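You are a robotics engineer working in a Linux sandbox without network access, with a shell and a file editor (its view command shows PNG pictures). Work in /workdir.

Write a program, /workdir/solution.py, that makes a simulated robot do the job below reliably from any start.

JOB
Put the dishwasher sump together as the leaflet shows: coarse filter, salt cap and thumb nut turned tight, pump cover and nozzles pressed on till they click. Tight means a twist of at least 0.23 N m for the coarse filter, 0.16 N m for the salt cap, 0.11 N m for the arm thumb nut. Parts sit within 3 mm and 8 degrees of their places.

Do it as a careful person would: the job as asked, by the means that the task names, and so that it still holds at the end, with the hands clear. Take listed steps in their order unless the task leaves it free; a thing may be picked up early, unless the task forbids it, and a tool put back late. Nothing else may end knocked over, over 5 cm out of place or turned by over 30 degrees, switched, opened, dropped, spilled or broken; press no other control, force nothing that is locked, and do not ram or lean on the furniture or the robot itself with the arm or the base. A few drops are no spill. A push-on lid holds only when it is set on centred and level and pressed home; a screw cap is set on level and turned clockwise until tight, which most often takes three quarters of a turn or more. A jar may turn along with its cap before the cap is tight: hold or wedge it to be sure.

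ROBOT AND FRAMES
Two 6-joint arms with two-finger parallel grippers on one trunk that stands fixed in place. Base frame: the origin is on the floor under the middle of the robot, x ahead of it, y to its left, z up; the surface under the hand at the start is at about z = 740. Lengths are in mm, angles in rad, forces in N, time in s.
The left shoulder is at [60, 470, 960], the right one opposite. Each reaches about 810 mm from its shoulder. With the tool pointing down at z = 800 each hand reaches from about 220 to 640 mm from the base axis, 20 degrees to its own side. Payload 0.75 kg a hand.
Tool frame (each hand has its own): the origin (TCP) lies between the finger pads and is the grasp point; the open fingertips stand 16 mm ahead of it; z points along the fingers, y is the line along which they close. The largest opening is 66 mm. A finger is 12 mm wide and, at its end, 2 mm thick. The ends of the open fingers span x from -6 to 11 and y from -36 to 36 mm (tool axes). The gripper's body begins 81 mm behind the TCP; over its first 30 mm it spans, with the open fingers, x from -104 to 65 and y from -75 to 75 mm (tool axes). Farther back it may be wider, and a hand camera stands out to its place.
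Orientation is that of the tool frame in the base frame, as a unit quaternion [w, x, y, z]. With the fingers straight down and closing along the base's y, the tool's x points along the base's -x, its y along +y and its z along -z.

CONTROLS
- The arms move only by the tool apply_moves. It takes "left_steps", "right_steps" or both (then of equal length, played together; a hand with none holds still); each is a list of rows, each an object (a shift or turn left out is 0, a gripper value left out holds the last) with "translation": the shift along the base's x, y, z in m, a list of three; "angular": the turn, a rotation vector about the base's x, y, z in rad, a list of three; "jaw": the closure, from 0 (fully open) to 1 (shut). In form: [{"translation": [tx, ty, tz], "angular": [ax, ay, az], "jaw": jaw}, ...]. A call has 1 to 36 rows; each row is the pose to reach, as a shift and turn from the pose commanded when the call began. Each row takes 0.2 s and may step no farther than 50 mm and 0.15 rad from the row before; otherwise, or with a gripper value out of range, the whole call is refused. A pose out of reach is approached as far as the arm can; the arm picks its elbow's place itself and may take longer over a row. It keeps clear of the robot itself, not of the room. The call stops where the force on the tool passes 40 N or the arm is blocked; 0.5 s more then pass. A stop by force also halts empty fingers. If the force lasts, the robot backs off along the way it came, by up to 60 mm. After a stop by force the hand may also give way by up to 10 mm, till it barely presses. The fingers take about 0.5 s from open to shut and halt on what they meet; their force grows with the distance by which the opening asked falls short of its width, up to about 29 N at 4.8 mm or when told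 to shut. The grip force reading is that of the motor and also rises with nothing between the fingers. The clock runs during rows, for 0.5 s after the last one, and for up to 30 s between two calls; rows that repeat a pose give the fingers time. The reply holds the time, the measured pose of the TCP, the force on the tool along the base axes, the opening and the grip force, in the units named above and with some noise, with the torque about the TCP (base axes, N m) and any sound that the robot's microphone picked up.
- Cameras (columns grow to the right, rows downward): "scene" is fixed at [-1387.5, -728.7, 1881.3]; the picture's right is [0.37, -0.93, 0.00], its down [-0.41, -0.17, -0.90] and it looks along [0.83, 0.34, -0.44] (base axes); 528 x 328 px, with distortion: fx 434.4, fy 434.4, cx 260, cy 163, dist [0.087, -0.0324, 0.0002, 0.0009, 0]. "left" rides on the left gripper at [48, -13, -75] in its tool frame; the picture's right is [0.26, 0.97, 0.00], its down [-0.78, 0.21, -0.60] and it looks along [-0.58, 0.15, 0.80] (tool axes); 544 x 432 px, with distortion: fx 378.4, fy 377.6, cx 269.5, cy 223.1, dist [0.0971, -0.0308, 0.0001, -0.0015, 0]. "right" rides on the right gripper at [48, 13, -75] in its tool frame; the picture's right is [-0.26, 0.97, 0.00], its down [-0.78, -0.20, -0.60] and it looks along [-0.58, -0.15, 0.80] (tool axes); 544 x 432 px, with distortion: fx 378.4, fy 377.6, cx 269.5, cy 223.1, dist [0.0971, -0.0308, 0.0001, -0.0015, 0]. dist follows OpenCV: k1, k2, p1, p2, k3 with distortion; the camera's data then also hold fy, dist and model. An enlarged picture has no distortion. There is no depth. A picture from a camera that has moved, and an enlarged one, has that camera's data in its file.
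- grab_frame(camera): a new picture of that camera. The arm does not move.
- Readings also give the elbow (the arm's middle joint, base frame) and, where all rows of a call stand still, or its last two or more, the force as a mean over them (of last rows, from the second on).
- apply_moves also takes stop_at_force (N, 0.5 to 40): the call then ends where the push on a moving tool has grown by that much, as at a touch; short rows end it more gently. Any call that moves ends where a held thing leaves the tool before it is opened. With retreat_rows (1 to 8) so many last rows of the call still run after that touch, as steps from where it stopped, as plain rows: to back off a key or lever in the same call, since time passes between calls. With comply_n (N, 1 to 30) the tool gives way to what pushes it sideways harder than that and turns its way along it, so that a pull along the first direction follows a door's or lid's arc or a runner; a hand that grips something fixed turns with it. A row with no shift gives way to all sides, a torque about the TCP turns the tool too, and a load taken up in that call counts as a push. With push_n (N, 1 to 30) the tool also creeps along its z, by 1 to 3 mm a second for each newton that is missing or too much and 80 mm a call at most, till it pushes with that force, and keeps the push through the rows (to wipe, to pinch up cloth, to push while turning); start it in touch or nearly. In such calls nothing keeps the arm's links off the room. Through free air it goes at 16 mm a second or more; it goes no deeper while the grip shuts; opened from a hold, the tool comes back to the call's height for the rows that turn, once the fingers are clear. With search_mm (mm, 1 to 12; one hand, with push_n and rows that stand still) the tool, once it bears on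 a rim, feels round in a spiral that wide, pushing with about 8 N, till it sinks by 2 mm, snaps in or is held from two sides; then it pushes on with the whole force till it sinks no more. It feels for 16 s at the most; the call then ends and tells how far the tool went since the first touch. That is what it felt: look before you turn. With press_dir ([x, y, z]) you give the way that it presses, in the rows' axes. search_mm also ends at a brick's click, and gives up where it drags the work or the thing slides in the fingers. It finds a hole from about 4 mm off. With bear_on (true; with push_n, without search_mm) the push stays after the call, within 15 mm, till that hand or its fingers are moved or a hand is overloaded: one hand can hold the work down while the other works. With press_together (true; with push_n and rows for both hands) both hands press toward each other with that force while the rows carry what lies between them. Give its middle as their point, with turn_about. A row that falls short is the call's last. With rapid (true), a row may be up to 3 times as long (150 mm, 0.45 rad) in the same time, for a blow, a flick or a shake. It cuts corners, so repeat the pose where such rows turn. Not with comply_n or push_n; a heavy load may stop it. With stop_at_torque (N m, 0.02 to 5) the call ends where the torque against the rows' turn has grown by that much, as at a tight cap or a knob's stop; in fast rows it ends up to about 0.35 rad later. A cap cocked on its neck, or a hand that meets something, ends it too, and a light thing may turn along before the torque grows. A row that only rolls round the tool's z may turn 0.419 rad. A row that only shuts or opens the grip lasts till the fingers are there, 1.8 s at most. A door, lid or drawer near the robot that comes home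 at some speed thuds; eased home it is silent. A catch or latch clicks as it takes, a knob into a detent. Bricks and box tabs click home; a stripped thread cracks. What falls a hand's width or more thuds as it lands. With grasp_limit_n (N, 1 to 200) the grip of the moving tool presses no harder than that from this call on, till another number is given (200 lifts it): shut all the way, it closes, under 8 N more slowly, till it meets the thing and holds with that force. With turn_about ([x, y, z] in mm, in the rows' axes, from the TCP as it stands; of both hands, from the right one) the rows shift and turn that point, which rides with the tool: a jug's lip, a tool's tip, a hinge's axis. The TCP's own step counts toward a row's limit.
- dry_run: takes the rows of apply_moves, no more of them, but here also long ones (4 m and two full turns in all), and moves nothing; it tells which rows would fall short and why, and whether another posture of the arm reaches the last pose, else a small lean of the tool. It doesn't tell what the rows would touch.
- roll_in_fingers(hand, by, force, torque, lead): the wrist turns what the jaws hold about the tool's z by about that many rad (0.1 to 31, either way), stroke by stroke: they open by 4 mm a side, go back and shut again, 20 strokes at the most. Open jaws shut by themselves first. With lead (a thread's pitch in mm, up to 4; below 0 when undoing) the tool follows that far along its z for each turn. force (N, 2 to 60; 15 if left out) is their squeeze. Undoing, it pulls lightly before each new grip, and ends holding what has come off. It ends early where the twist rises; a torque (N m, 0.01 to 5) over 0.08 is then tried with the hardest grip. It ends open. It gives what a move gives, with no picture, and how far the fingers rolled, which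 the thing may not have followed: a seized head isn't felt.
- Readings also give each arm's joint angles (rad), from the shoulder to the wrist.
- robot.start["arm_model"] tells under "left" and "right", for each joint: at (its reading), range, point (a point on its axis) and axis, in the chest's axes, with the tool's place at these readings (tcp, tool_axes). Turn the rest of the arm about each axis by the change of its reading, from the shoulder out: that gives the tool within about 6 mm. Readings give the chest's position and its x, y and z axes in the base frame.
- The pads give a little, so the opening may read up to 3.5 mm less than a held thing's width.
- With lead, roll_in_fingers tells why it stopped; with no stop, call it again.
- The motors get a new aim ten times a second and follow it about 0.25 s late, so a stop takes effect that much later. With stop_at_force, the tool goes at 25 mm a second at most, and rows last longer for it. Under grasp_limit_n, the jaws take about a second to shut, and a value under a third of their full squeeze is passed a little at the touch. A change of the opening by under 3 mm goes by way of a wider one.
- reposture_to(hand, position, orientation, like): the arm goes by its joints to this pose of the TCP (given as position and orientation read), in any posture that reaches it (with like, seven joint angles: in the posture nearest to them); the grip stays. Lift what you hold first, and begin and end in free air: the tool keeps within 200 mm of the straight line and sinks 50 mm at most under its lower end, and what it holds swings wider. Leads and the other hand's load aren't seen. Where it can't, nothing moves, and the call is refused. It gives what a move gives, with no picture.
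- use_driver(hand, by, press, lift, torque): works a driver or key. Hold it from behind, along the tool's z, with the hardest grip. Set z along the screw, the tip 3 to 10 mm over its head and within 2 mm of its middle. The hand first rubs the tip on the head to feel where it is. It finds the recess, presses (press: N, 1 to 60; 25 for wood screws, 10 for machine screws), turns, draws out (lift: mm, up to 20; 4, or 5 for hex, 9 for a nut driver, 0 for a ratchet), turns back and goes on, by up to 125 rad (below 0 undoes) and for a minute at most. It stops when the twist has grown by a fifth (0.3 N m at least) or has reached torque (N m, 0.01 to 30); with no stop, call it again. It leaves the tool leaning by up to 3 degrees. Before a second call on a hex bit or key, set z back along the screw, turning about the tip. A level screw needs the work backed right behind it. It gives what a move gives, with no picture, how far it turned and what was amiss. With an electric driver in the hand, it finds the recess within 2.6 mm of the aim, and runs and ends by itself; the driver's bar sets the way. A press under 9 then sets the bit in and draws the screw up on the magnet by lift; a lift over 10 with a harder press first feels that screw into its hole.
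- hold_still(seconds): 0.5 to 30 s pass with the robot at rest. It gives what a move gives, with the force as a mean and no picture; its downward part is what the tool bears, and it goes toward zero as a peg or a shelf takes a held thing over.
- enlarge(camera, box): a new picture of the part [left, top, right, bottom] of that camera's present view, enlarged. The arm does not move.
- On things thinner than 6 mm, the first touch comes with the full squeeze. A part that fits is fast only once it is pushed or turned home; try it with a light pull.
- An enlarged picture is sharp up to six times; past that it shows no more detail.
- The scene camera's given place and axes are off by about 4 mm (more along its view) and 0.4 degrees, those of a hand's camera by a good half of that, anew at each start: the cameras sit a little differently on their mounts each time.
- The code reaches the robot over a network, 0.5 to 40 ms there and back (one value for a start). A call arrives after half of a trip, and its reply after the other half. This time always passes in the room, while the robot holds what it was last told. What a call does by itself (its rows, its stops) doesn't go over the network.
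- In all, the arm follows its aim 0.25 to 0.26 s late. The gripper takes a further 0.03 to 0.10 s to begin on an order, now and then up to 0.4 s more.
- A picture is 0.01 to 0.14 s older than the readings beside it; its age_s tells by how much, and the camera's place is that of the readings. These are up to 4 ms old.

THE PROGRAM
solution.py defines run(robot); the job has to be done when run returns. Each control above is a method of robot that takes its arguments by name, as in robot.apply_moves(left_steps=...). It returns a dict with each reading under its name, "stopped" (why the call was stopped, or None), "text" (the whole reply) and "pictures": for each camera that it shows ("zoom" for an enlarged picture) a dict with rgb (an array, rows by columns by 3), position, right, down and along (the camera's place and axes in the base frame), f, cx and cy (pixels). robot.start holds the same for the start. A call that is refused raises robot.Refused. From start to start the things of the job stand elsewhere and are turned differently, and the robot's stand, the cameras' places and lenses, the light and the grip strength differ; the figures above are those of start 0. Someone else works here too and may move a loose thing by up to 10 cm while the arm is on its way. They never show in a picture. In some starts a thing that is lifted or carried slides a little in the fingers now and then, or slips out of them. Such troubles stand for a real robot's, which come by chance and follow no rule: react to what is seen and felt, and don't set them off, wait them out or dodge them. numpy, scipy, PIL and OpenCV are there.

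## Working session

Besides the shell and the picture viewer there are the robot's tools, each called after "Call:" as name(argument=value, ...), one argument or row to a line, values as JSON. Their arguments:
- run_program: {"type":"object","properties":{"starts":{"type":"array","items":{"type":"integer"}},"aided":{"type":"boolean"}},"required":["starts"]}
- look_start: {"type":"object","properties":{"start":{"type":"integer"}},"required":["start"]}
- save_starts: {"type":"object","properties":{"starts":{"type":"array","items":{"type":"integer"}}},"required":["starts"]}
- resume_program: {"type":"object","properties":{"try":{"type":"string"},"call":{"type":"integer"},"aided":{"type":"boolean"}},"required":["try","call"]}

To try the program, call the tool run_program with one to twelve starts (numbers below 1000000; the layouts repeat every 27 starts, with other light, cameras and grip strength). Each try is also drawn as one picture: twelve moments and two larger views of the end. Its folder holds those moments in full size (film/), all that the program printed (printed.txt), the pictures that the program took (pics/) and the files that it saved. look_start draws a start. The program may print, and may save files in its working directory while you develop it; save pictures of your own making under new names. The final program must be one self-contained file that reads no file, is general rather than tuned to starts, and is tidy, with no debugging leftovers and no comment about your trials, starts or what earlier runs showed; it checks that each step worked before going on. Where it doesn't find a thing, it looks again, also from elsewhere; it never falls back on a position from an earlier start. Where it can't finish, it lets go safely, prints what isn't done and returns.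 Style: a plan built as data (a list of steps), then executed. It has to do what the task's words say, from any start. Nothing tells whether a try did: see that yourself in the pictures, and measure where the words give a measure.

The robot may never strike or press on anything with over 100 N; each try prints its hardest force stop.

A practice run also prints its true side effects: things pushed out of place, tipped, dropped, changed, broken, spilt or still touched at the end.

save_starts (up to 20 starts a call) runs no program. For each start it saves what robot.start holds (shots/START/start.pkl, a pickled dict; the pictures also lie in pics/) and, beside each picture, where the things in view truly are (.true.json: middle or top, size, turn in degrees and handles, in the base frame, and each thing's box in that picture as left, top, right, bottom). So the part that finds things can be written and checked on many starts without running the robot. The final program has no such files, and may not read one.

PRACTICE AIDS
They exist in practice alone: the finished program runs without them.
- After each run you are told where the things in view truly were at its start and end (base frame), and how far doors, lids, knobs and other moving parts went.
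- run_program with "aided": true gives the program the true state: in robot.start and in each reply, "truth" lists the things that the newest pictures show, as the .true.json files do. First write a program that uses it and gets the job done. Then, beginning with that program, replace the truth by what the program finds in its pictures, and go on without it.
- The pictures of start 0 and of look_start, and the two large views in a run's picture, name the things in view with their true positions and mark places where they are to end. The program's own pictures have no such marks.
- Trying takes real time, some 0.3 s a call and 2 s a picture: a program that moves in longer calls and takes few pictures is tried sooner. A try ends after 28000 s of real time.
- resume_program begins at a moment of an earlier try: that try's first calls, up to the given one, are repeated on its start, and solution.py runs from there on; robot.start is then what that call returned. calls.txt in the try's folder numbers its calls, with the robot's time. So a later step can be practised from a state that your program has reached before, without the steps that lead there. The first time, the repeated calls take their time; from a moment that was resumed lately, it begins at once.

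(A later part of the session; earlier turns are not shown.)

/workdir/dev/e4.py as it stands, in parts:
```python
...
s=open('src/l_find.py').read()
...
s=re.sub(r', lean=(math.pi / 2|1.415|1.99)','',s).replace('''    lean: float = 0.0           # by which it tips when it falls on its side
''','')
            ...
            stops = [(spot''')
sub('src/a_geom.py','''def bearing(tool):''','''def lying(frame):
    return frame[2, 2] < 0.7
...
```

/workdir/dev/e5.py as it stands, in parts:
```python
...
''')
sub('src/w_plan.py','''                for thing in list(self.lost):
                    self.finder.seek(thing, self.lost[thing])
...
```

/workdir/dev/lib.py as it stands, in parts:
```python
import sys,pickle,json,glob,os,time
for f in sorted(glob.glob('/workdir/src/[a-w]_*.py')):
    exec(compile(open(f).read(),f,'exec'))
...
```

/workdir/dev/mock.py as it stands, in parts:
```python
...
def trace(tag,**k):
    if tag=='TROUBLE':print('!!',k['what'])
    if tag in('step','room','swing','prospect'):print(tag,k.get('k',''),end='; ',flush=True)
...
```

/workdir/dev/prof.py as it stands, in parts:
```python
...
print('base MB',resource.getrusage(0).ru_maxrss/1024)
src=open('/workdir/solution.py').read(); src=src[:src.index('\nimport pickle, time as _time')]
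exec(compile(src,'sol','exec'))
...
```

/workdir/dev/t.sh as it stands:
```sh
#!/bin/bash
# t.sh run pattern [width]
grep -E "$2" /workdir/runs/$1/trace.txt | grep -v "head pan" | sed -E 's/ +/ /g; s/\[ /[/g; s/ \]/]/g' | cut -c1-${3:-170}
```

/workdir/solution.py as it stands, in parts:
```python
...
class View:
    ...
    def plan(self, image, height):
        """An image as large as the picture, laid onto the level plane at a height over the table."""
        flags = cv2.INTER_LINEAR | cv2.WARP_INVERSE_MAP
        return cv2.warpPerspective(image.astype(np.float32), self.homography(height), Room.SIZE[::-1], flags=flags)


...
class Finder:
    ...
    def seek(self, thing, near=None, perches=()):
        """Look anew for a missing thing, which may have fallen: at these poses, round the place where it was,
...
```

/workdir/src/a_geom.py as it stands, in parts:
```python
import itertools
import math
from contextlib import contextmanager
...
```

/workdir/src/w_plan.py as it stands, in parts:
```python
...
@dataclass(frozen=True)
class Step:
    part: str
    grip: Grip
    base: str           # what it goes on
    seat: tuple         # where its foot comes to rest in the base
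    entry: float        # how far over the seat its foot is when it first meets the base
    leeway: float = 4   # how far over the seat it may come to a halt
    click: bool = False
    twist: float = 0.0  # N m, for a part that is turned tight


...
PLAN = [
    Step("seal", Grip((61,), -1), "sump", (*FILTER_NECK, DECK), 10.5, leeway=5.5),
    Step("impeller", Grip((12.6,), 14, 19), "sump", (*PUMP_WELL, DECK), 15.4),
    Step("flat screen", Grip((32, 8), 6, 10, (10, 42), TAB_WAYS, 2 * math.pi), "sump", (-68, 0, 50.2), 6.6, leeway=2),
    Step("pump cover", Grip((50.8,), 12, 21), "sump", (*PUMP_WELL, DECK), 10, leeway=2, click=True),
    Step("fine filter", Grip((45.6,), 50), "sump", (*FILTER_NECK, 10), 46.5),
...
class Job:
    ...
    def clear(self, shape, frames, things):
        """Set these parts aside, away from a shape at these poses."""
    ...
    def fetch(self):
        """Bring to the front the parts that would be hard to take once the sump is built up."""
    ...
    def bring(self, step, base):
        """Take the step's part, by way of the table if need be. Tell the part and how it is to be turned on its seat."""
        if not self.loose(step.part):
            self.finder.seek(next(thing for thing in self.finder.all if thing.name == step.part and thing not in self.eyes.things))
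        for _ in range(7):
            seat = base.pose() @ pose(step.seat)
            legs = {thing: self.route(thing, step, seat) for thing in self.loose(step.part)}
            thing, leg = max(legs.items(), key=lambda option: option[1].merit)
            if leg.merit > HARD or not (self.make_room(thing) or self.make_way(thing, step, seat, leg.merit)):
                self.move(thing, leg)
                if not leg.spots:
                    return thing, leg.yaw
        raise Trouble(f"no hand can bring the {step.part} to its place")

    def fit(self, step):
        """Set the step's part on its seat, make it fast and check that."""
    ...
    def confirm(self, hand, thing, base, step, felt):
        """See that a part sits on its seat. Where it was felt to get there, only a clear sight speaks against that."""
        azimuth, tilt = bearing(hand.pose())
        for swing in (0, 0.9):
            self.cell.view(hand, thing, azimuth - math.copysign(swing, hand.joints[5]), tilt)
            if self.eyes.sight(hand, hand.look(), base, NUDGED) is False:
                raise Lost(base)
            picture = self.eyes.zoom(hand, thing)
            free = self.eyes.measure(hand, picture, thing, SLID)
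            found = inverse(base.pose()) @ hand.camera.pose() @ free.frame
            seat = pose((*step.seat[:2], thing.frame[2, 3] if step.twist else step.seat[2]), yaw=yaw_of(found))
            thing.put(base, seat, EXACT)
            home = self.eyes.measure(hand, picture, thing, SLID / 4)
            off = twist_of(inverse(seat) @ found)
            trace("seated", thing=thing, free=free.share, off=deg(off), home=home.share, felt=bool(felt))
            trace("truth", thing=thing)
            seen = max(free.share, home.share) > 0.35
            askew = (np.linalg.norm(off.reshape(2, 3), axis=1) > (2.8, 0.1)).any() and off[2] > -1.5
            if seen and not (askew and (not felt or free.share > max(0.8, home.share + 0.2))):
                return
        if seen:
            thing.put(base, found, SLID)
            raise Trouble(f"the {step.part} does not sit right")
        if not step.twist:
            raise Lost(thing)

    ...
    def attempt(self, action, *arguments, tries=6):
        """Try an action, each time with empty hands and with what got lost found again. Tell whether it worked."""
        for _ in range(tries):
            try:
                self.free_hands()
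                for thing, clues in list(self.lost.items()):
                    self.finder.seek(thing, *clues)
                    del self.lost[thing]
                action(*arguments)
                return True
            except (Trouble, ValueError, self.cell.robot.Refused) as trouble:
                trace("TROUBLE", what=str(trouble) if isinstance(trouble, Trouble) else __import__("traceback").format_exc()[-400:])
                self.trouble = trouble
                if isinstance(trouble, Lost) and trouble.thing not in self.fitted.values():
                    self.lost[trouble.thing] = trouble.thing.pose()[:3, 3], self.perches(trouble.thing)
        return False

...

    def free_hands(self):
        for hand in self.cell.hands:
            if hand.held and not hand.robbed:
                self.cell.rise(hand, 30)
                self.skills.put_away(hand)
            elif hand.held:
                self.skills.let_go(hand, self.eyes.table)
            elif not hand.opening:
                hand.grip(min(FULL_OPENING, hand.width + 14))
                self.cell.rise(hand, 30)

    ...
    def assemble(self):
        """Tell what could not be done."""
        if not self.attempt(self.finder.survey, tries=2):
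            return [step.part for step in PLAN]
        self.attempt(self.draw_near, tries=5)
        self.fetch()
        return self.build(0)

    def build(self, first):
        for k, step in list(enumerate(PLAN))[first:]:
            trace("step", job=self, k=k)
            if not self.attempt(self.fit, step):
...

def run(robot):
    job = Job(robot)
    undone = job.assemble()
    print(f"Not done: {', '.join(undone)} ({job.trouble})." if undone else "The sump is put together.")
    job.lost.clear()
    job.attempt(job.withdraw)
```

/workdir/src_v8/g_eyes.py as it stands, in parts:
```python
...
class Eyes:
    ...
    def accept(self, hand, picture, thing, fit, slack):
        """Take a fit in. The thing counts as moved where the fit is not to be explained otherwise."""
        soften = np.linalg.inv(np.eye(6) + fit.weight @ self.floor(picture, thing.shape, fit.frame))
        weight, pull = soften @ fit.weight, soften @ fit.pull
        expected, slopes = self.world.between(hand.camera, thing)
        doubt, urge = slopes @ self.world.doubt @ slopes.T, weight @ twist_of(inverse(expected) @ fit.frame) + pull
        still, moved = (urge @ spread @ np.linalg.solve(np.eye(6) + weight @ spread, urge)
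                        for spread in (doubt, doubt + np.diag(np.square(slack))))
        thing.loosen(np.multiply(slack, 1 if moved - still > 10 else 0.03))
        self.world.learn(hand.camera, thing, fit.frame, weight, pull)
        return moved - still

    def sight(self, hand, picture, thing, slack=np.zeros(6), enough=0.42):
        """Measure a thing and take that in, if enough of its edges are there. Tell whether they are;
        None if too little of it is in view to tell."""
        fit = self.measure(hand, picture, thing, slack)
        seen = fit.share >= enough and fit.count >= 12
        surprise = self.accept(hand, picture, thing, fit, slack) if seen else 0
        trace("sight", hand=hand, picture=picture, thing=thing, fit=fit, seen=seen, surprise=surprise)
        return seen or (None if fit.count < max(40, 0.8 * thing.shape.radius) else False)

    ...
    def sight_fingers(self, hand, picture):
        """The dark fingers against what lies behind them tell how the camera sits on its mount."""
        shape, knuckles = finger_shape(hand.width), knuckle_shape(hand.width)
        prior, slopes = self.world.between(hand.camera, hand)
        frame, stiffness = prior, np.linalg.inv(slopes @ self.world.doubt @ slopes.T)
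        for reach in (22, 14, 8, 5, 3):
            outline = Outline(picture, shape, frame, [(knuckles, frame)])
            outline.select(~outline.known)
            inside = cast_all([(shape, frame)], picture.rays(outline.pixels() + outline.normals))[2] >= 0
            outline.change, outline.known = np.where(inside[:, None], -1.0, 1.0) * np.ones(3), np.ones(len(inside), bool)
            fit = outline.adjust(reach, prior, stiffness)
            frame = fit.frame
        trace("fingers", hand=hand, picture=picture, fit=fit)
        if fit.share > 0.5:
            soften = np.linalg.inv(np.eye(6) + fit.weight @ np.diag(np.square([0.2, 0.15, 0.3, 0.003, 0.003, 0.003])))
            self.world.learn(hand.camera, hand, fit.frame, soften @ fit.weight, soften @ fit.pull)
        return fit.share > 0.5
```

```bash
cd /workdir; for s in 335 342 325 347; do echo == $s; dev/t.sh 041_start$s "TROUBLE|STOPPED|thud|candidate thing spray|route spray|shut.*spray|held.*spray" 150 | tail -n +2 | head -32; done; echo == 340; dev/t.sh 041_start340 "TROUBLE|STOPPED|thud" 150
```

```text
== 335
[555] route spray arm left merit -11.48 tilt,way,yaw [21. -154.22 180.] [] 
[565] shut hand left thing spray arm width 36.50 expected 37.40 miss [-0.83 0.23 -0.14]
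[567] held thing spray arm change [0.75 0.01 -0.47 0.39 0.14 -0.22]
[568] STOPPED stopped in row 9 (left hand): the held thing left the tool; the commanded pose is now the measured one
[569] TROUBLE what the spray arm is not where it was
[590] candidate thing spray arm at [310. 72. 740.] up 1.00 share 0.88 count 283 gap 0.22
[590] route spray arm left merit -11.35 tilt,way,yaw [21. -154.22 180.] [] 
[598] shut hand left thing spray arm width 36.50 expected 37.40 miss [0.79 0.22 0.07]
[599] STOPPED stopped in row 6 (left hand): the held thing left the tool; the commanded pose is now the measured one
[600] TROUBLE what the spray arm is not where it was
[621] candidate thing spray arm at [316. 70. 740.] up 1.00 share 0.90 count 287 gap 0.23
[621] route spray arm left merit -11.54 tilt,way,yaw [21. -154.22 180.] [] 
[625] TROUBLE what the spray arm is not where it was
[642] candidate thing spray arm at [284. -6. 740.] up 1.00 share 0.80 count 303 gap 0.23
[642] route spray arm left merit -13.94 tilt,way,yaw [24. -167.39 180.] [] 
[652] shut hand left thing spray arm width 36.80 expected 37.40 miss [0.78 -0.15 1.28]
[654] held thing spray arm change [0.45 -0.09 -0.31 0.67 0.15 0.17]
[1042] shut hand right thing spray arm width 37.10 expected 37.40 miss [0.13 -0.28 1.71]
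== 342
[235] TROUBLE what the pump cover is not where it was
[672] route spray arm right merit -6.79 tilt,way,yaw [18. -25.78 0.] [] 
[680] shut hand right thing spray arm width 36.70 expected 37.40 miss [-0.01 0.64 0.46]
[682] held thing spray arm change [0.93 0.08 -0.46 -1.02 -0.45 0.25]
[683] STOPPED stopped in row 11 (right hand): the held thing left the tool; the commanded pose is now the measured one
[684] TROUBLE what the spray arm is not where it was
[705] candidate thing spray arm at [340. -44. 740.] up 1.00 share 0.80 count 240 gap 0.31
[705] route spray arm right merit -7.10 tilt,way,yaw [18. -25.78 0.] [] 
[713] shut hand right thing spray arm width 36.70 expected 37.40 miss [-0.26 0.71 1.]
[715] held thing spray arm change [0.38 0.07 -0.17 -1.05 -0.29 0.05]
== 325
[495] route spray arm right merit -12.07 tilt,way,yaw [24. -25.78 -180.] [] 
[500] TROUBLE what the spray arm is not where it was
[518] candidate thing spray arm at [334. -64. 740.] up 1.00 share 0.86 count 250 gap 0.15
[518] route spray arm right merit -10.17 tilt,way,yaw [24. -25.78 -180.] [] 
[527] shut hand right thing spray arm width 36.80 expected 37.40 miss [-0.83 -0.51 0.35]
[529] held thing spray arm change [0.26 0.07 -0.32 0.11 0. -1.06]
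== 347
[557] route spray arm right merit -22.16 tilt,way,yaw [0. -25.78 0.] [[355.0, -75.0, 90.0]] 
[566] shut hand right thing spray arm width 36.90 expected 37.40 miss [0.18 -0.8 0.27]
[568] held thing spray arm change [1.45 -0.24 -0.94 0.75 -0.85 -0.98]
[569] TROUBLE what the spray arm is not where it was
[570] STOPPED stopped in row 2 (right hand): the held thing left the tool; the commanded pose is now the measured one
[591] candidate thing spray arm at [356. -76. 740.] up 1.00 share 0.86 count 265 gap 0.13
[591] route spray arm left merit -15.01 tilt,way,yaw [36. -154.22 180.] [] 
[602] shut hand left thing spray arm width 36.90 expected 37.40 miss [-0.22 -0.17 1.16]
[604] held thing spray arm change [0.7 -0.24 -0.74 -1.32 0.32 2.6]
[1023] shut hand right thing spray arm width 36.90 expected 37.40 miss [-0.2 0.27 -0.47]
[1036] shut hand right thing spray arm width 37.20 expected 37.40 miss [-0. 0.22 0.3]
== 340
[149] TROUBLE what the fingers did not get down round the seal
[1299] TROUBLE what the orange nozzle is not where it was
[1359] TROUBLE what the orange nozzle has tipped in the fingers
```

```bash
cd /workdir; cat src/b_view.py
```

```text
# ---------------------------------------------------------------- pictures and edge fitting

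class Picture:
    """One picture with its lens. Points are in the camera's frame: x right, y down, z along."""

    def __init__(self, data):
        self.raw = np.asarray(data["rgb"], np.uint8)
        self.size = np.array(self.raw.shape[1::-1])
        self.focal = np.array([data["f"], data.get("fy", data["f"])], float)
        self.centre = np.array([data["cx"], data["cy"]], float) - 0.5
        self.lens = np.array(data.get("dist", np.zeros(5)), float)
        axes = np.array([data["right"], data["down"], data["along"]], float).T
        self.read = pose(data["position"], Rotation.from_matrix(axes).as_matrix())

    @lru_cache(maxsize=3)
    def smooth(self, blur):
        return cv2.GaussianBlur(self.raw.astype(np.float32), (0, 0), blur)

    def project(self, points):
        depth = np.maximum(points[..., 2], 1.0)
        x, y = np.clip(points[..., 0] / depth, -1.3, 1.3), np.clip(points[..., 1] / depth, -1.3, 1.3)
        k1, k2, p1, p2, k3 = self.lens
        r2 = x * x + y * y
        gain = 1 + r2 * (k1 + r2 * (k2 + r2 * k3))
        bent = (x * gain + 2 * p1 * x * y + p2 * (r2 + 2 * x * x), y * gain + p1 * (r2 + 2 * y * y) + 2 * p2 * x * y)
        return np.stack(bent, -1) * self.focal + self.centre

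    def rays(self, pixels):
        flat = ((np.asarray(pixels, float) - self.centre) / self.focal).reshape(-1, 1, 2)
        flat = cv2.undistortPoints(flat, np.eye(3), self.lens)[:, 0]
        return np.c_[flat, np.ones(len(flat))]

    def holds(self, pixels, margin=3):
        return ((pixels > margin) & (pixels < self.size - 1 - margin)).all(-1)

    def sample(self, pixels, blur=0.7):
        grid = np.asarray(pixels, np.float32).reshape(len(pixels), -1, 2)
        values = cv2.remap(self.smooth(blur), grid, None, cv2.INTER_LINEAR, borderMode=cv2.BORDER_REPLICATE)
        return values.reshape(*np.shape(pixels)[:-1], 3)


def cast_all(things, rays):
    """Depth, colour and index of what each ray meets first among (shape, pose in the camera) pairs."""
    depth, colour, index = np.full(len(rays), np.inf), np.zeros((len(rays), 3)), np.full(len(rays), -1)
    for k, (shape, frame) in enumerate(things):
        hit, paint = shape.cast(inverse(frame)[:3, 3], rays @ frame[:3, :3])
        nearer = hit < depth
        depth[nearer], colour[nearer], index[nearer] = hit[nearer], paint[nearer], k
    return depth, colour, index


@dataclass
class Fit:
    frame: np.ndarray       # the shape's pose in the camera
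    weight: np.ndarray      # what the edges tell about its six twists (inverse covariance)
    pull: np.ndarray        # which way they would still move it (weight times twist)
    share: float            # the share of the expected edges that were found
    count: int              # how many were expected


class Outline:
    """The edges of a shape that a picture should show, each with the change of colour across it."""

    def __init__(self, picture, shape, frame, others=(), spacing=4.0, clear=2.0):
        self.picture, self.frame = picture, frame
        self.step = spacing * np.linalg.norm(frame[:3, 3]) / picture.focal[0]
        points, tangents = shape.edges(inverse(frame)[:3, 3], self.step)
        seen = carry(frame, points)
        self.index = np.flatnonzero(picture.holds(picture.project(seen)) & (seen[:, 2] > 20))
        points, tangents, seen = points[self.index], tangents[self.index], seen[self.index]
        along = unit(picture.project(carry(frame, points + 0.1 * tangents)) - picture.project(seen))
        self.points, self.normals = points, along[:, ::-1] * (-1, 1)
        self.change, self.known = np.zeros((len(points), 3)), np.zeros(len(points), bool)
        if not len(points):
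            return
        rays = seen / seen[:, 2:]
        aside = np.c_[self.normals / picture.focal, np.zeros(len(rays))]
        things = [(shape, frame), *others]
        depth, colour, index = (value.reshape(3, len(rays), *value.shape[1:]) for value in
                                cast_all(things, np.vstack([rays, rays - 0.4 * aside, rays + 0.4 * aside])))
        self.change, self.known = colour[2] - colour[1], (index[1:] >= 0).all(0)
        keep = (depth[0] > seen[:, 2] - 0.6) & (index[1:] == 0).any(0)
        keep &= ~self.known | (np.linalg.norm(self.change, axis=1) > 18)
        if others:
            wide = cast_all(others, np.vstack([rays - clear * aside, rays + clear * aside]))[0].reshape(2, -1)
            keep &= wide.min(0) > seen[:, 2] - 0.6
        self.select(keep)

    def select(self, keep):
        for name in ("points", "normals", "change", "known", "index"):
            setattr(self, name, getattr(self, name)[keep])
        return self

    def pixels(self, frame=None):
        return self.picture.project(carry(self.frame if frame is None else frame, self.points))

    def slopes(self):
        """How far each edge moves across itself (pixels) for each of the shape's six twists."""
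        base, steps = self.pixels(), np.diag([0.01] * 3 + [1e-4] * 3)
        return np.stack([((self.pixels(self.frame @ nudge(step)) - base) * self.normals).sum(1) / step.sum()
                         for step in steps], 1)

    def strength(self, gradient):
        """How well these colour gradients (edges x places x 3) suit each edge."""
        signed = (gradient * unit(self.change)[:, None]).sum(2)
        return np.where(self.known[:, None], signed, np.linalg.norm(gradient, axis=2))

    def crossings(self, reach):
        """The strength of the edges found across each expected one, and how far off they lie."""
        offsets = np.arange(-reach - 2, reach + 3.0)
        along = self.normals[:, ::-1] * (-1, 1)
        grid = self.pixels()[:, None] + self.normals[:, None] * offsets[:, None]
        profile = sum(self.picture.sample(grid + k * along[:, None]) for k in (-1.5, 0, 1.5)) / 3
        strength = self.strength((profile[:, 2:] - profile[:, :-2]) / 2)
        before, here, after = strength[:, :-2], strength[:, 1:-1], strength[:, 2:]
        peak = (here > before) & (here >= after) & (here > 2.0)
        fine = 0.5 * (before - after) / np.minimum(before - 2 * here + after, -1e-6)
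        return np.where(peak, here, 0.0), offsets[2:-2] + np.where(peak, fine, 0.0)

    def best_shift(self, reach):
        """The shift of the whole outline in the picture (pixels) that suits best."""
        steps = np.arange(-reach, reach + 1, max(1.5, reach / 18))
        shifts = np.stack(np.meshgrid(steps, steps), -1).reshape(-1, 2)
        grid = self.pixels()[:, None] + shifts
        across = 1.2 * self.normals[:, None]
        strength = self.strength(self.picture.sample(grid + across, 1.2) - self.picture.sample(grid - across, 1.2))
        return shifts[np.tanh(strength / 16).sum(0).argmax()]

    def adjust(self, reach, prior, stiffness):
        """Move the shape to the edges found within reach (pixels), held toward a prior pose by that stiffness."""
        slopes, (strength, offsets) = self.slopes(), self.crossings(reach)
        drift, twist, rows = twist_of(inverse(prior) @ self.frame), np.zeros(6), np.arange(len(slopes))
        for slack in np.geomspace(reach * 0.7, max(0.8, reach / 5), 6):
            merits = np.tanh(strength / 10) * np.exp(-0.5 * ((offsets - (slopes @ twist)[:, None]) / slack) ** 2)
            found, merit = offsets[rows, merits.argmax(1)], merits.max(1)
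            weight, pull = slopes.T @ (slopes * merit[:, None]), slopes.T @ (merit * found)
            twist = np.linalg.solve(weight + stiffness, pull - stiffness @ drift)
        share = np.mean((np.abs(found - slopes @ twist) < 1.2 + self.picture.focal[0] / 2000) & (merit > 0.12))
        return Fit(self.frame @ nudge(twist), weight, pull - weight @ twist, float(share), len(found))


def fit_from(picture, shape, frame, prior, stiffness, blur, others):
    """Fit a shape's edges, beginning at a pose that may be off by the blur (pixels)."""
    fit = Fit(prior, np.zeros((6, 6)), np.zeros(6), 0.0, 0)
    for stage, reach in enumerate((14, 8, 5, 3)[int(blur < 9) + int(blur < 2):]):
        outline = Outline(picture, shape, frame, others)
        if stage == 0 and blur > 3.5 and len(outline.points) >= 8:
            slopes, across = outline.slopes(), outline.normals @ outline.best_shift(min(3 * blur, 90))
            frame = frame @ nudge(np.linalg.solve(slopes.T @ slopes + stiffness, slopes.T @ across))
            outline = Outline(picture, shape, frame, others)
        if len(outline.points) < 8:
            break
        fit = outline.adjust(reach, prior, stiffness)
        frame = fit.frame
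    return fit


def fit_shape(picture, shape, prior, doubt, others=()):
    """Fit a shape's edges to a picture, given its expected pose and the covariance of its six twists."""
    best, outline = Fit(prior, np.zeros((6, 6)), np.zeros(6), 0.0, 0), Outline(picture, shape, prior, others)
    if len(outline.points) < 8:
        return best
    root = np.linalg.cholesky(doubt)
    moves = outline.slopes() @ root
    blur = np.quantile(np.linalg.norm(moves, axis=1), 0.8)
    bends = moves - outline.normals @ np.linalg.lstsq(outline.normals, moves, rcond=None)[0]
    _, sizes, modes = np.linalg.svd(bends / math.sqrt(len(bends)), full_matrices=False)
    starts = [(prior, min(blur, 3))] + [(prior, blur)] * int(blur > 3)
    starts += [(prior @ nudge(way * root @ mode), blur) for mode in modes[sizes > 1.5] for way in (-1.5, 1.5)]
    for frame, reach in starts:
        fit = fit_from(picture, shape, frame, prior, np.linalg.inv(doubt), reach, others)
        if fit.count and (not best.count or fit.share > best.share + 0.05 + 4 / fit.count):
            best = fit
        if best.share > 0.8:
            break
    return best
```

```bash
cd /workdir; cp -r src src_v9; cat dev/ed.py; cat > /tmp/e.py <<'E'
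import re
def sub(path, old, new):
    p = '/workdir/src/' + path; s = open(p).read(); assert s.count(old) == 1, (path, old, s.count(old)); open(p, 'w').write(s.replace(old, new))
sub('g_eyes.py', '''        surprise = self.accept(hand, picture, thing, fit, slack) if seen else 0
        trace("sight", hand=hand, picture=picture, thing=thing, fit=fit, seen=seen, surprise=surprise)
''', '''        if seen:
            self.accept(hand, picture, thing, fit, slack)
        trace("sight", hand=hand, picture=picture, thing=thing, fit=fit, seen=seen, surprise=0)
''')
sub('g_eyes.py', '''        return moved - still
''', '')
sub('g_eyes.py', '''        return fit.share > 0.5
''', '')
sub('w_plan.py', '''        self.fetch()
        return self.build(0)

    def build(self, first):
        for k, step in list(enumerate(PLAN))[first:]:
''', '''        self.attempt(self.fetch, tries=1)
        for k, step in enumerate(PLAN):
''')
sub('w_plan.py', '''        """Tell what could not be done."""
''', '''        """Look the table over, get it ready and go through the plan. Tell what could not be done."""
''')
sub('w_plan.py', '''            self.finder.seek(next(thing for thing in self.finder.all if thing.name == step.part and thing not in self.eyes.things))
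''', '''            missing = [thing for thing in self.finder.all if thing.name == step.part and thing not in self.eyes.things]
            self.finder.seek(missing[0])
''')
sub('w_plan.py', '''            except (Trouble, ValueError, self.cell.robot.Refused) as trouble:
''', '''            except (Trouble, ValueError, LookupError, ArithmeticError, cv2.error, self.cell.robot.Refused) as trouble:
''')
sub('w_plan.py', '''    def free_hands(self):
''', '''    def free_hands(self):
        """Put down what the hands hold, and open them."""
''')
sub('w_plan.py', '''class Step:
''', '''class Step:
    """One part of the leaflet, and how it is fitted."""

''')
sub('w_plan.py', '''def run(robot):
''', '''def run(robot):
    """Do the job, or as much of it as can be done, and end with the hands empty and clear."""
''')
sub('a_geom.py', '''import itertools
''', '''"""Put the dishwasher sump together as its leaflet shows.

The hand cameras first look the table over and find the sump, its parts and what else stands there. Models of their
shapes are fitted to the edges in each picture, and one filter keeps their poses and the errors of both arms. Then the
steps of PLAN, at the end of this file, are carried out in order. Each part is taken, measured in the fingers, set on
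its seat and pressed or turned home, and checked by sight, feel or sound. What has moved or fallen is looked for anew.

Lengths are in mm, angles in rad.
"""
import itertools
''')
E
python3 /tmp/e.py
cat > dev/clean.py <<'E'
import ast, glob, re, collections
src = ''.join(open(p).read() for p in sorted(glob.glob('/workdir/src/[a-w]_*.py')))
def is_trace(n): return isinstance(n, ast.Expr) and isinstance(n.value, ast.Call) and getattr(n.value.func, 'id', '') == 'trace'
tree = ast.parse(src); drop = {k for n in ast.walk(tree) if is_trace(n) for k in range(n.lineno, n.end_lineno + 1)}
out = ''.join(l for k, l in enumerate(src.splitlines(True), 1) if k not in drop)
out = re.sub(r'\n+(# -{20})', r'\n\n\n\1', out)
class Strip(ast.NodeTransformer):
    def visit_Expr(s, n): return None if is_trace(n) else n
assert ast.dump(Strip().visit(tree)) == ast.dump(ast.parse(out))
open('/workdir/solution.py', 'w').write(out)
t = ast.parse(out); uses = collections.Counter()
for n in ast.walk(t):
    if isinstance(n, ast.Name) and isinstance(n.ctx, ast.Load): uses[n.id] += 1
    if isinstance(n, ast.Attribute) and isinstance(n.ctx, ast.Load): uses[n.attr] += 1
for n in ast.walk(t):
    if isinstance(n, (ast.FunctionDef, ast.ClassDef)) and not uses[n.name] and not n.name.startswith('__'): print('unused def', n.name)
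    if isinstance(n, ast.Attribute) and isinstance(n.ctx, ast.Store) and not uses[n.attr]: print('unused attr', n.attr)
    if isinstance(n, ast.alias) and not uses[n.asname or n.name]: print('unused import', n.name)
    if isinstance(n, ast.Name) and isinstance(n.ctx, ast.Store) and not uses[n.id] and n.id != '_': print('unused name', n.id)
    if isinstance(n, ast.FunctionDef):
        loads = {m.id for m in ast.walk(n) if isinstance(m, ast.Name) and isinstance(m.ctx, ast.Load)}
        names = {m.id for m in ast.walk(n) if isinstance(m, ast.Name) and isinstance(m.ctx, ast.Store)} | {a.arg for a in n.args.args}
        if names - loads - {'_', 'self', 'cls'}: print('unused in', n.name, names - loads - {'_', 'self', 'cls'})
import builtins
known = set(dir(builtins)) | {n.id for n in ast.walk(t) if isinstance(n, ast.Name) and isinstance(n.ctx, ast.Store)} | {n.name for n in ast.walk(t) if isinstance(n, (ast.FunctionDef, ast.ClassDef, ast.ExceptHandler))} | {n.arg for n in ast.walk(t) if isinstance(n, ast.arg)} | {n.asname or n.name for n in ast.walk(t) if isinstance(n, ast.alias)}
print('undefined', {n.id for n in ast.walk(t) if isinstance(n, ast.Name)} - known)
print('lines', out.count('\n'), 'longest', max(map(len, out.split('\n'))), 'over 125:', sum(len(l) > 125 for l in out.split('\n')), 'over 120:', sum(len(l) > 120 for l in out.split('\n')))
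E
python3 dev/clean.py; grep -nE "trace|truth|open\(|pickle|print\(|import " solution.py; cat dev/mock.py | head -60
```

```text
def sub(path, old, new):
    s=open(path).read(); assert s.count(old)==1,(path,old[:60],s.count(old)); open(path,'w').write(s.replace(old,new))
def between(path, a, b, new):
    s=open(path).read(); i=s.index(a); j=s.index(b,i) if b else len(s); open(path,'w').write(s[:i]+new+s[j:])
unused def run
undefined set()
lines 2328 longest 133 over 125: 14 over 120: 32
10:import itertools
11:import math
12:from contextlib import contextmanager
13:from dataclasses import dataclass, replace
14:from functools import cache, cached_property, lru_cache
15:from operator import attrgetter
17:import cv2
18:import numpy as np
19:from scipy.ndimage import maximum_filter
20:from scipy.spatial import ConvexHull
21:from scipy.spatial.transform import Rotation
2326:    print(f"Not done: {', '.join(undone)} ({job.trouble})." if undone else "The sump is put together.")
# control-flow smoke test: perfect arms, no pictures
exec(open('/workdir/dev/dry.py').read().split('def dry(')[0])
import random
Fake.Refused=type('R',(Exception,),{})
def trace(tag,**k):
    if tag=='TROUBLE':print('!!',k['what'])
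    if tag in('step','room','swing','prospect'):print(tag,k.get('k',''),end='; ',flush=True)
def deg(t):return t
job=setup(int(sys.argv[1]));W={}
def play(s,aims,openings=None,**o):
    s.aim=aims[-1];s.joints=s.aim-s.lag(s.aim,SINKING);s.torque=np.array([0,0,random.choice([0,1,1,1])*1.0])*s.spin;
    if openings is not None:s.opening=openings[-1]
    s.width=s.opening or W['w']
    if s.held and (s.held.name=='pump cover' or 'nozzle' in s.held.name) and W.get('press'):s.clicked=True
Hand.play=play;Hand.spin=0;Hand.reset=lambda s:None;Hand.look=lambda s,box=None:s.whole
_c=Skills.close_on
def close_on(s,thing,leg,look=True):W['w']=leg.grip.width(leg.way)-.8;W['press']=False;_c(s,thing,leg,look)
Skills.close_on=close_on
_p=Skills.press
def press(hand,low):W['press']=True;return _p(hand,low)
Skills.press=staticmethod(press)
_s=Skills.stroke
def stroke(*a):_s(*a);return random.random()<.6
Skills.stroke=staticmethod(stroke)
def measure(s,hand,p,thing,slack=None):return Fit(s.world.between(hand.camera,thing)[0],np.eye(6),np.zeros(6),.9,random.choice([200]))
Eyes.measure=measure
job.attempt(job.draw_near);job.fetch();print(job.build(0))
arm,=job.eyes.named('spray arm');arm.frame=arm.frame@pose(yaw=.5);job.square(.07);job.attempt(job.withdraw)
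```

```bash
cd /workdir; sed -i 's/^job.attempt(job.draw_near);job.fetch();print(job.build(0))/job.finder.survey=lambda:None;print(job.assemble())/' dev/mock.py; (timeout 400 python3 dev/mock.py 1 > /tmp/mock1.txt 2>&1 &) ; awk 'length>120 && !/trace\(/ {print FILENAME":"FNR":"$0}' src/*.py
```

```text
src/a_geom.py:189:        return shifted(frame, -np.r_[carry(frame, self.middle)[:2], carry(frame, self.skeleton)[:, 2].min()]) if lean else frame
src/a_geom.py:192:        """The edges that stand out as seen from above when it has this pose: points, and the ways to their high side."""
src/a_geom.py:198:        high, low = (2e4 - self.cast(eye, unit(points + step * ways - eye))[0] - carry(frame, points)[:, 2] for step in (0.02, -0.3))
src/d_parts.py:84:    "impeller": round_shape((215, 200, 155), (17, 0), (17, 1.7, 0.8), (16.1, 2.55, 1), (6.5, 2.55, 0.8), (6.5, 25.4, 0.8),
src/f_hand.py:67:            self.note(self.robot.reposture_to(hand=self.side, position=tool[:3, 3].tolist(), orientation=orientation.tolist()))
src/f_hand.py:168:            arrived, blocked = miss[2] > -1 and np.linalg.norm(miss[:2]) < tolerance, carry(self.pose(), point)[2] > due + 15
src/g_eyes.py:49:            sizes = np.arcsin(np.minimum(np.array([shape.radius, thing.shape.radius]) / np.linalg.norm(centres, axis=1), 1))
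src/g_eyes.py:68:        doubt = slopes @ self.world.doubt @ slopes.T + np.diag(np.square(slack)) + self.floor(picture, thing.shape, frame)
src/g_eyes.py:135:        half = np.clip(margin * thing.shape.radius * whole.focal[0] / middle[2], 45, whole.size[1] / 2) * whole.size / whole.size[1]
src/g_eyes.py:148:            outline.change, outline.known = np.where(inside[:, None], -1.0, 1.0) * np.ones(3), np.ones(len(inside), bool)
src/h_room.py:14:        for x, y, sign in itertools.product((-2.5 - 19.5 * share, 3.4, 9 + 12 * share), (5.5 * share, 2.3 + 25 * share), (-1, 1)):
src/h_room.py:68:        forearm = bone[:, None] + 42 * unit(np.array([(0, 0, -1.0), (1, 0, -0.6), (-1, 0, -0.6), (0, 1, -0.6), (0, -1, -0.6)]))
src/h_room.py:69:        return min(self.clearance(carry(frames[-1], cloud[0]) + lift * UP, cloud[1]), self.clearance(forearm.reshape(-1, 3)),
src/j_route.py:99:        return (min(margin - 14, 0) - 3 * max(0, 5 - margin) - 0.8 * abs(joints[5]) - 2 * abs(joints[3]) - 150 * tool[2, 1] ** 2
src/j_route.py:105:                                 for way in self.grip.ways] for tilt in self.grip.tilts]) - self.grip.cost for hand in self.hands}
src/k_skills.py:137:            if hand.clicked or entered and (over < step.leeway or attempt > 2) and (not step.click or self.press(hand, floor - 5)):
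src/k_skills.py:199:            tight = tight + 1 if length > 0.1 and self.stroke(hand, axis, max(length, 0.3), back, twist, felt[hand]) else 0
src/k_skills.py:201:            thing.put(base, pose((*middle, thing.frame[2, 3]), yaw=yaw_of(thing.frame)), [0.2, 0.2, 1.5, 0.003, 0.003, 0.1])
src/k_skills.py:223:        path = [hand.solve(axis @ pose(yaw=yaw) @ start) for yaw in np.linspace(0, angle, int(abs(angle) / 0.06) + 3)[1:]]
src/k_skills.py:244:        thing.put(self.eyes.table, pose((x, y, 0), yaw=yaw_of(thing.frame)), [4, 4, 0.05, 0.001, 0.001, 0.1], pose((*grip.at, 0)))
src/l_find.py:66:        return cv2.resize(depth.reshape(-(-height // step), -1), (int(width), int(height)), interpolation=cv2.INTER_NEAREST)
src/l_find.py:87:        cells = np.array([[0, Room.CELL, Room.CORNER[0]], [Room.CELL, 0, Room.CORNER[1]], [0, 0, TABLE + height], [0, 0, 1]])
src/l_find.py:100:    return math.hypot((seen - expected).mean() / 0.3, np.linalg.norm(seen - seen.mean() - hue) / (0.09 + 0.25 * np.linalg.norm(hue)))
src/l_find.py:147:        for yaw in np.arange(0, 2 * math.pi if lean else look.period, 0.2 if lean else 0.05 if shape.radius > 100 else 0.1):
src/l_find.py:155:                seen = np.median(np.vstack([colours[tuple(inner[:, here])] for (_, colours), here in bands]).astype(float), 0)
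src/l_find.py:239:        """Scores and poses at which a thing may rest, clear of the others, at these leans and heights: the best first."""
src/l_find.py:293:            if self.cell.inspect(hand, self.sump, 3 * NUDGED) and (thing is self.sump or self.cell.inspect(hand, thing, NUDGED)):
src/w_plan.py:23:SUMP_GRIPS = (Grip((43,), DECK + 2.5, at=PUMP_WELL), Grip((52,), DECK + 2.5, at=FILTER_NECK), Grip((47.6,), DECK + 3, at=SALT_NECK))
src/w_plan.py:106:            path, margin = [shifted(start, share * length * heading(angle)) for share in (1 / 3, 2 / 3, 1)], 6 + 0.1 * length
src/w_plan.py:110:                after = self.prospect(sump, path[-1], {thing: parts[thing] for thing in parts if thing not in hindering})
src/w_plan.py:190:        """Take the step's part, by way of the table if need be. Tell the part and how it is to be turned on its seat."""
src/w_plan.py:307:                found += [pose(seat + height * UP, yaw=yaw_of(frame)) for seat in seats for height in {0, min(step.entry, 6)}
```

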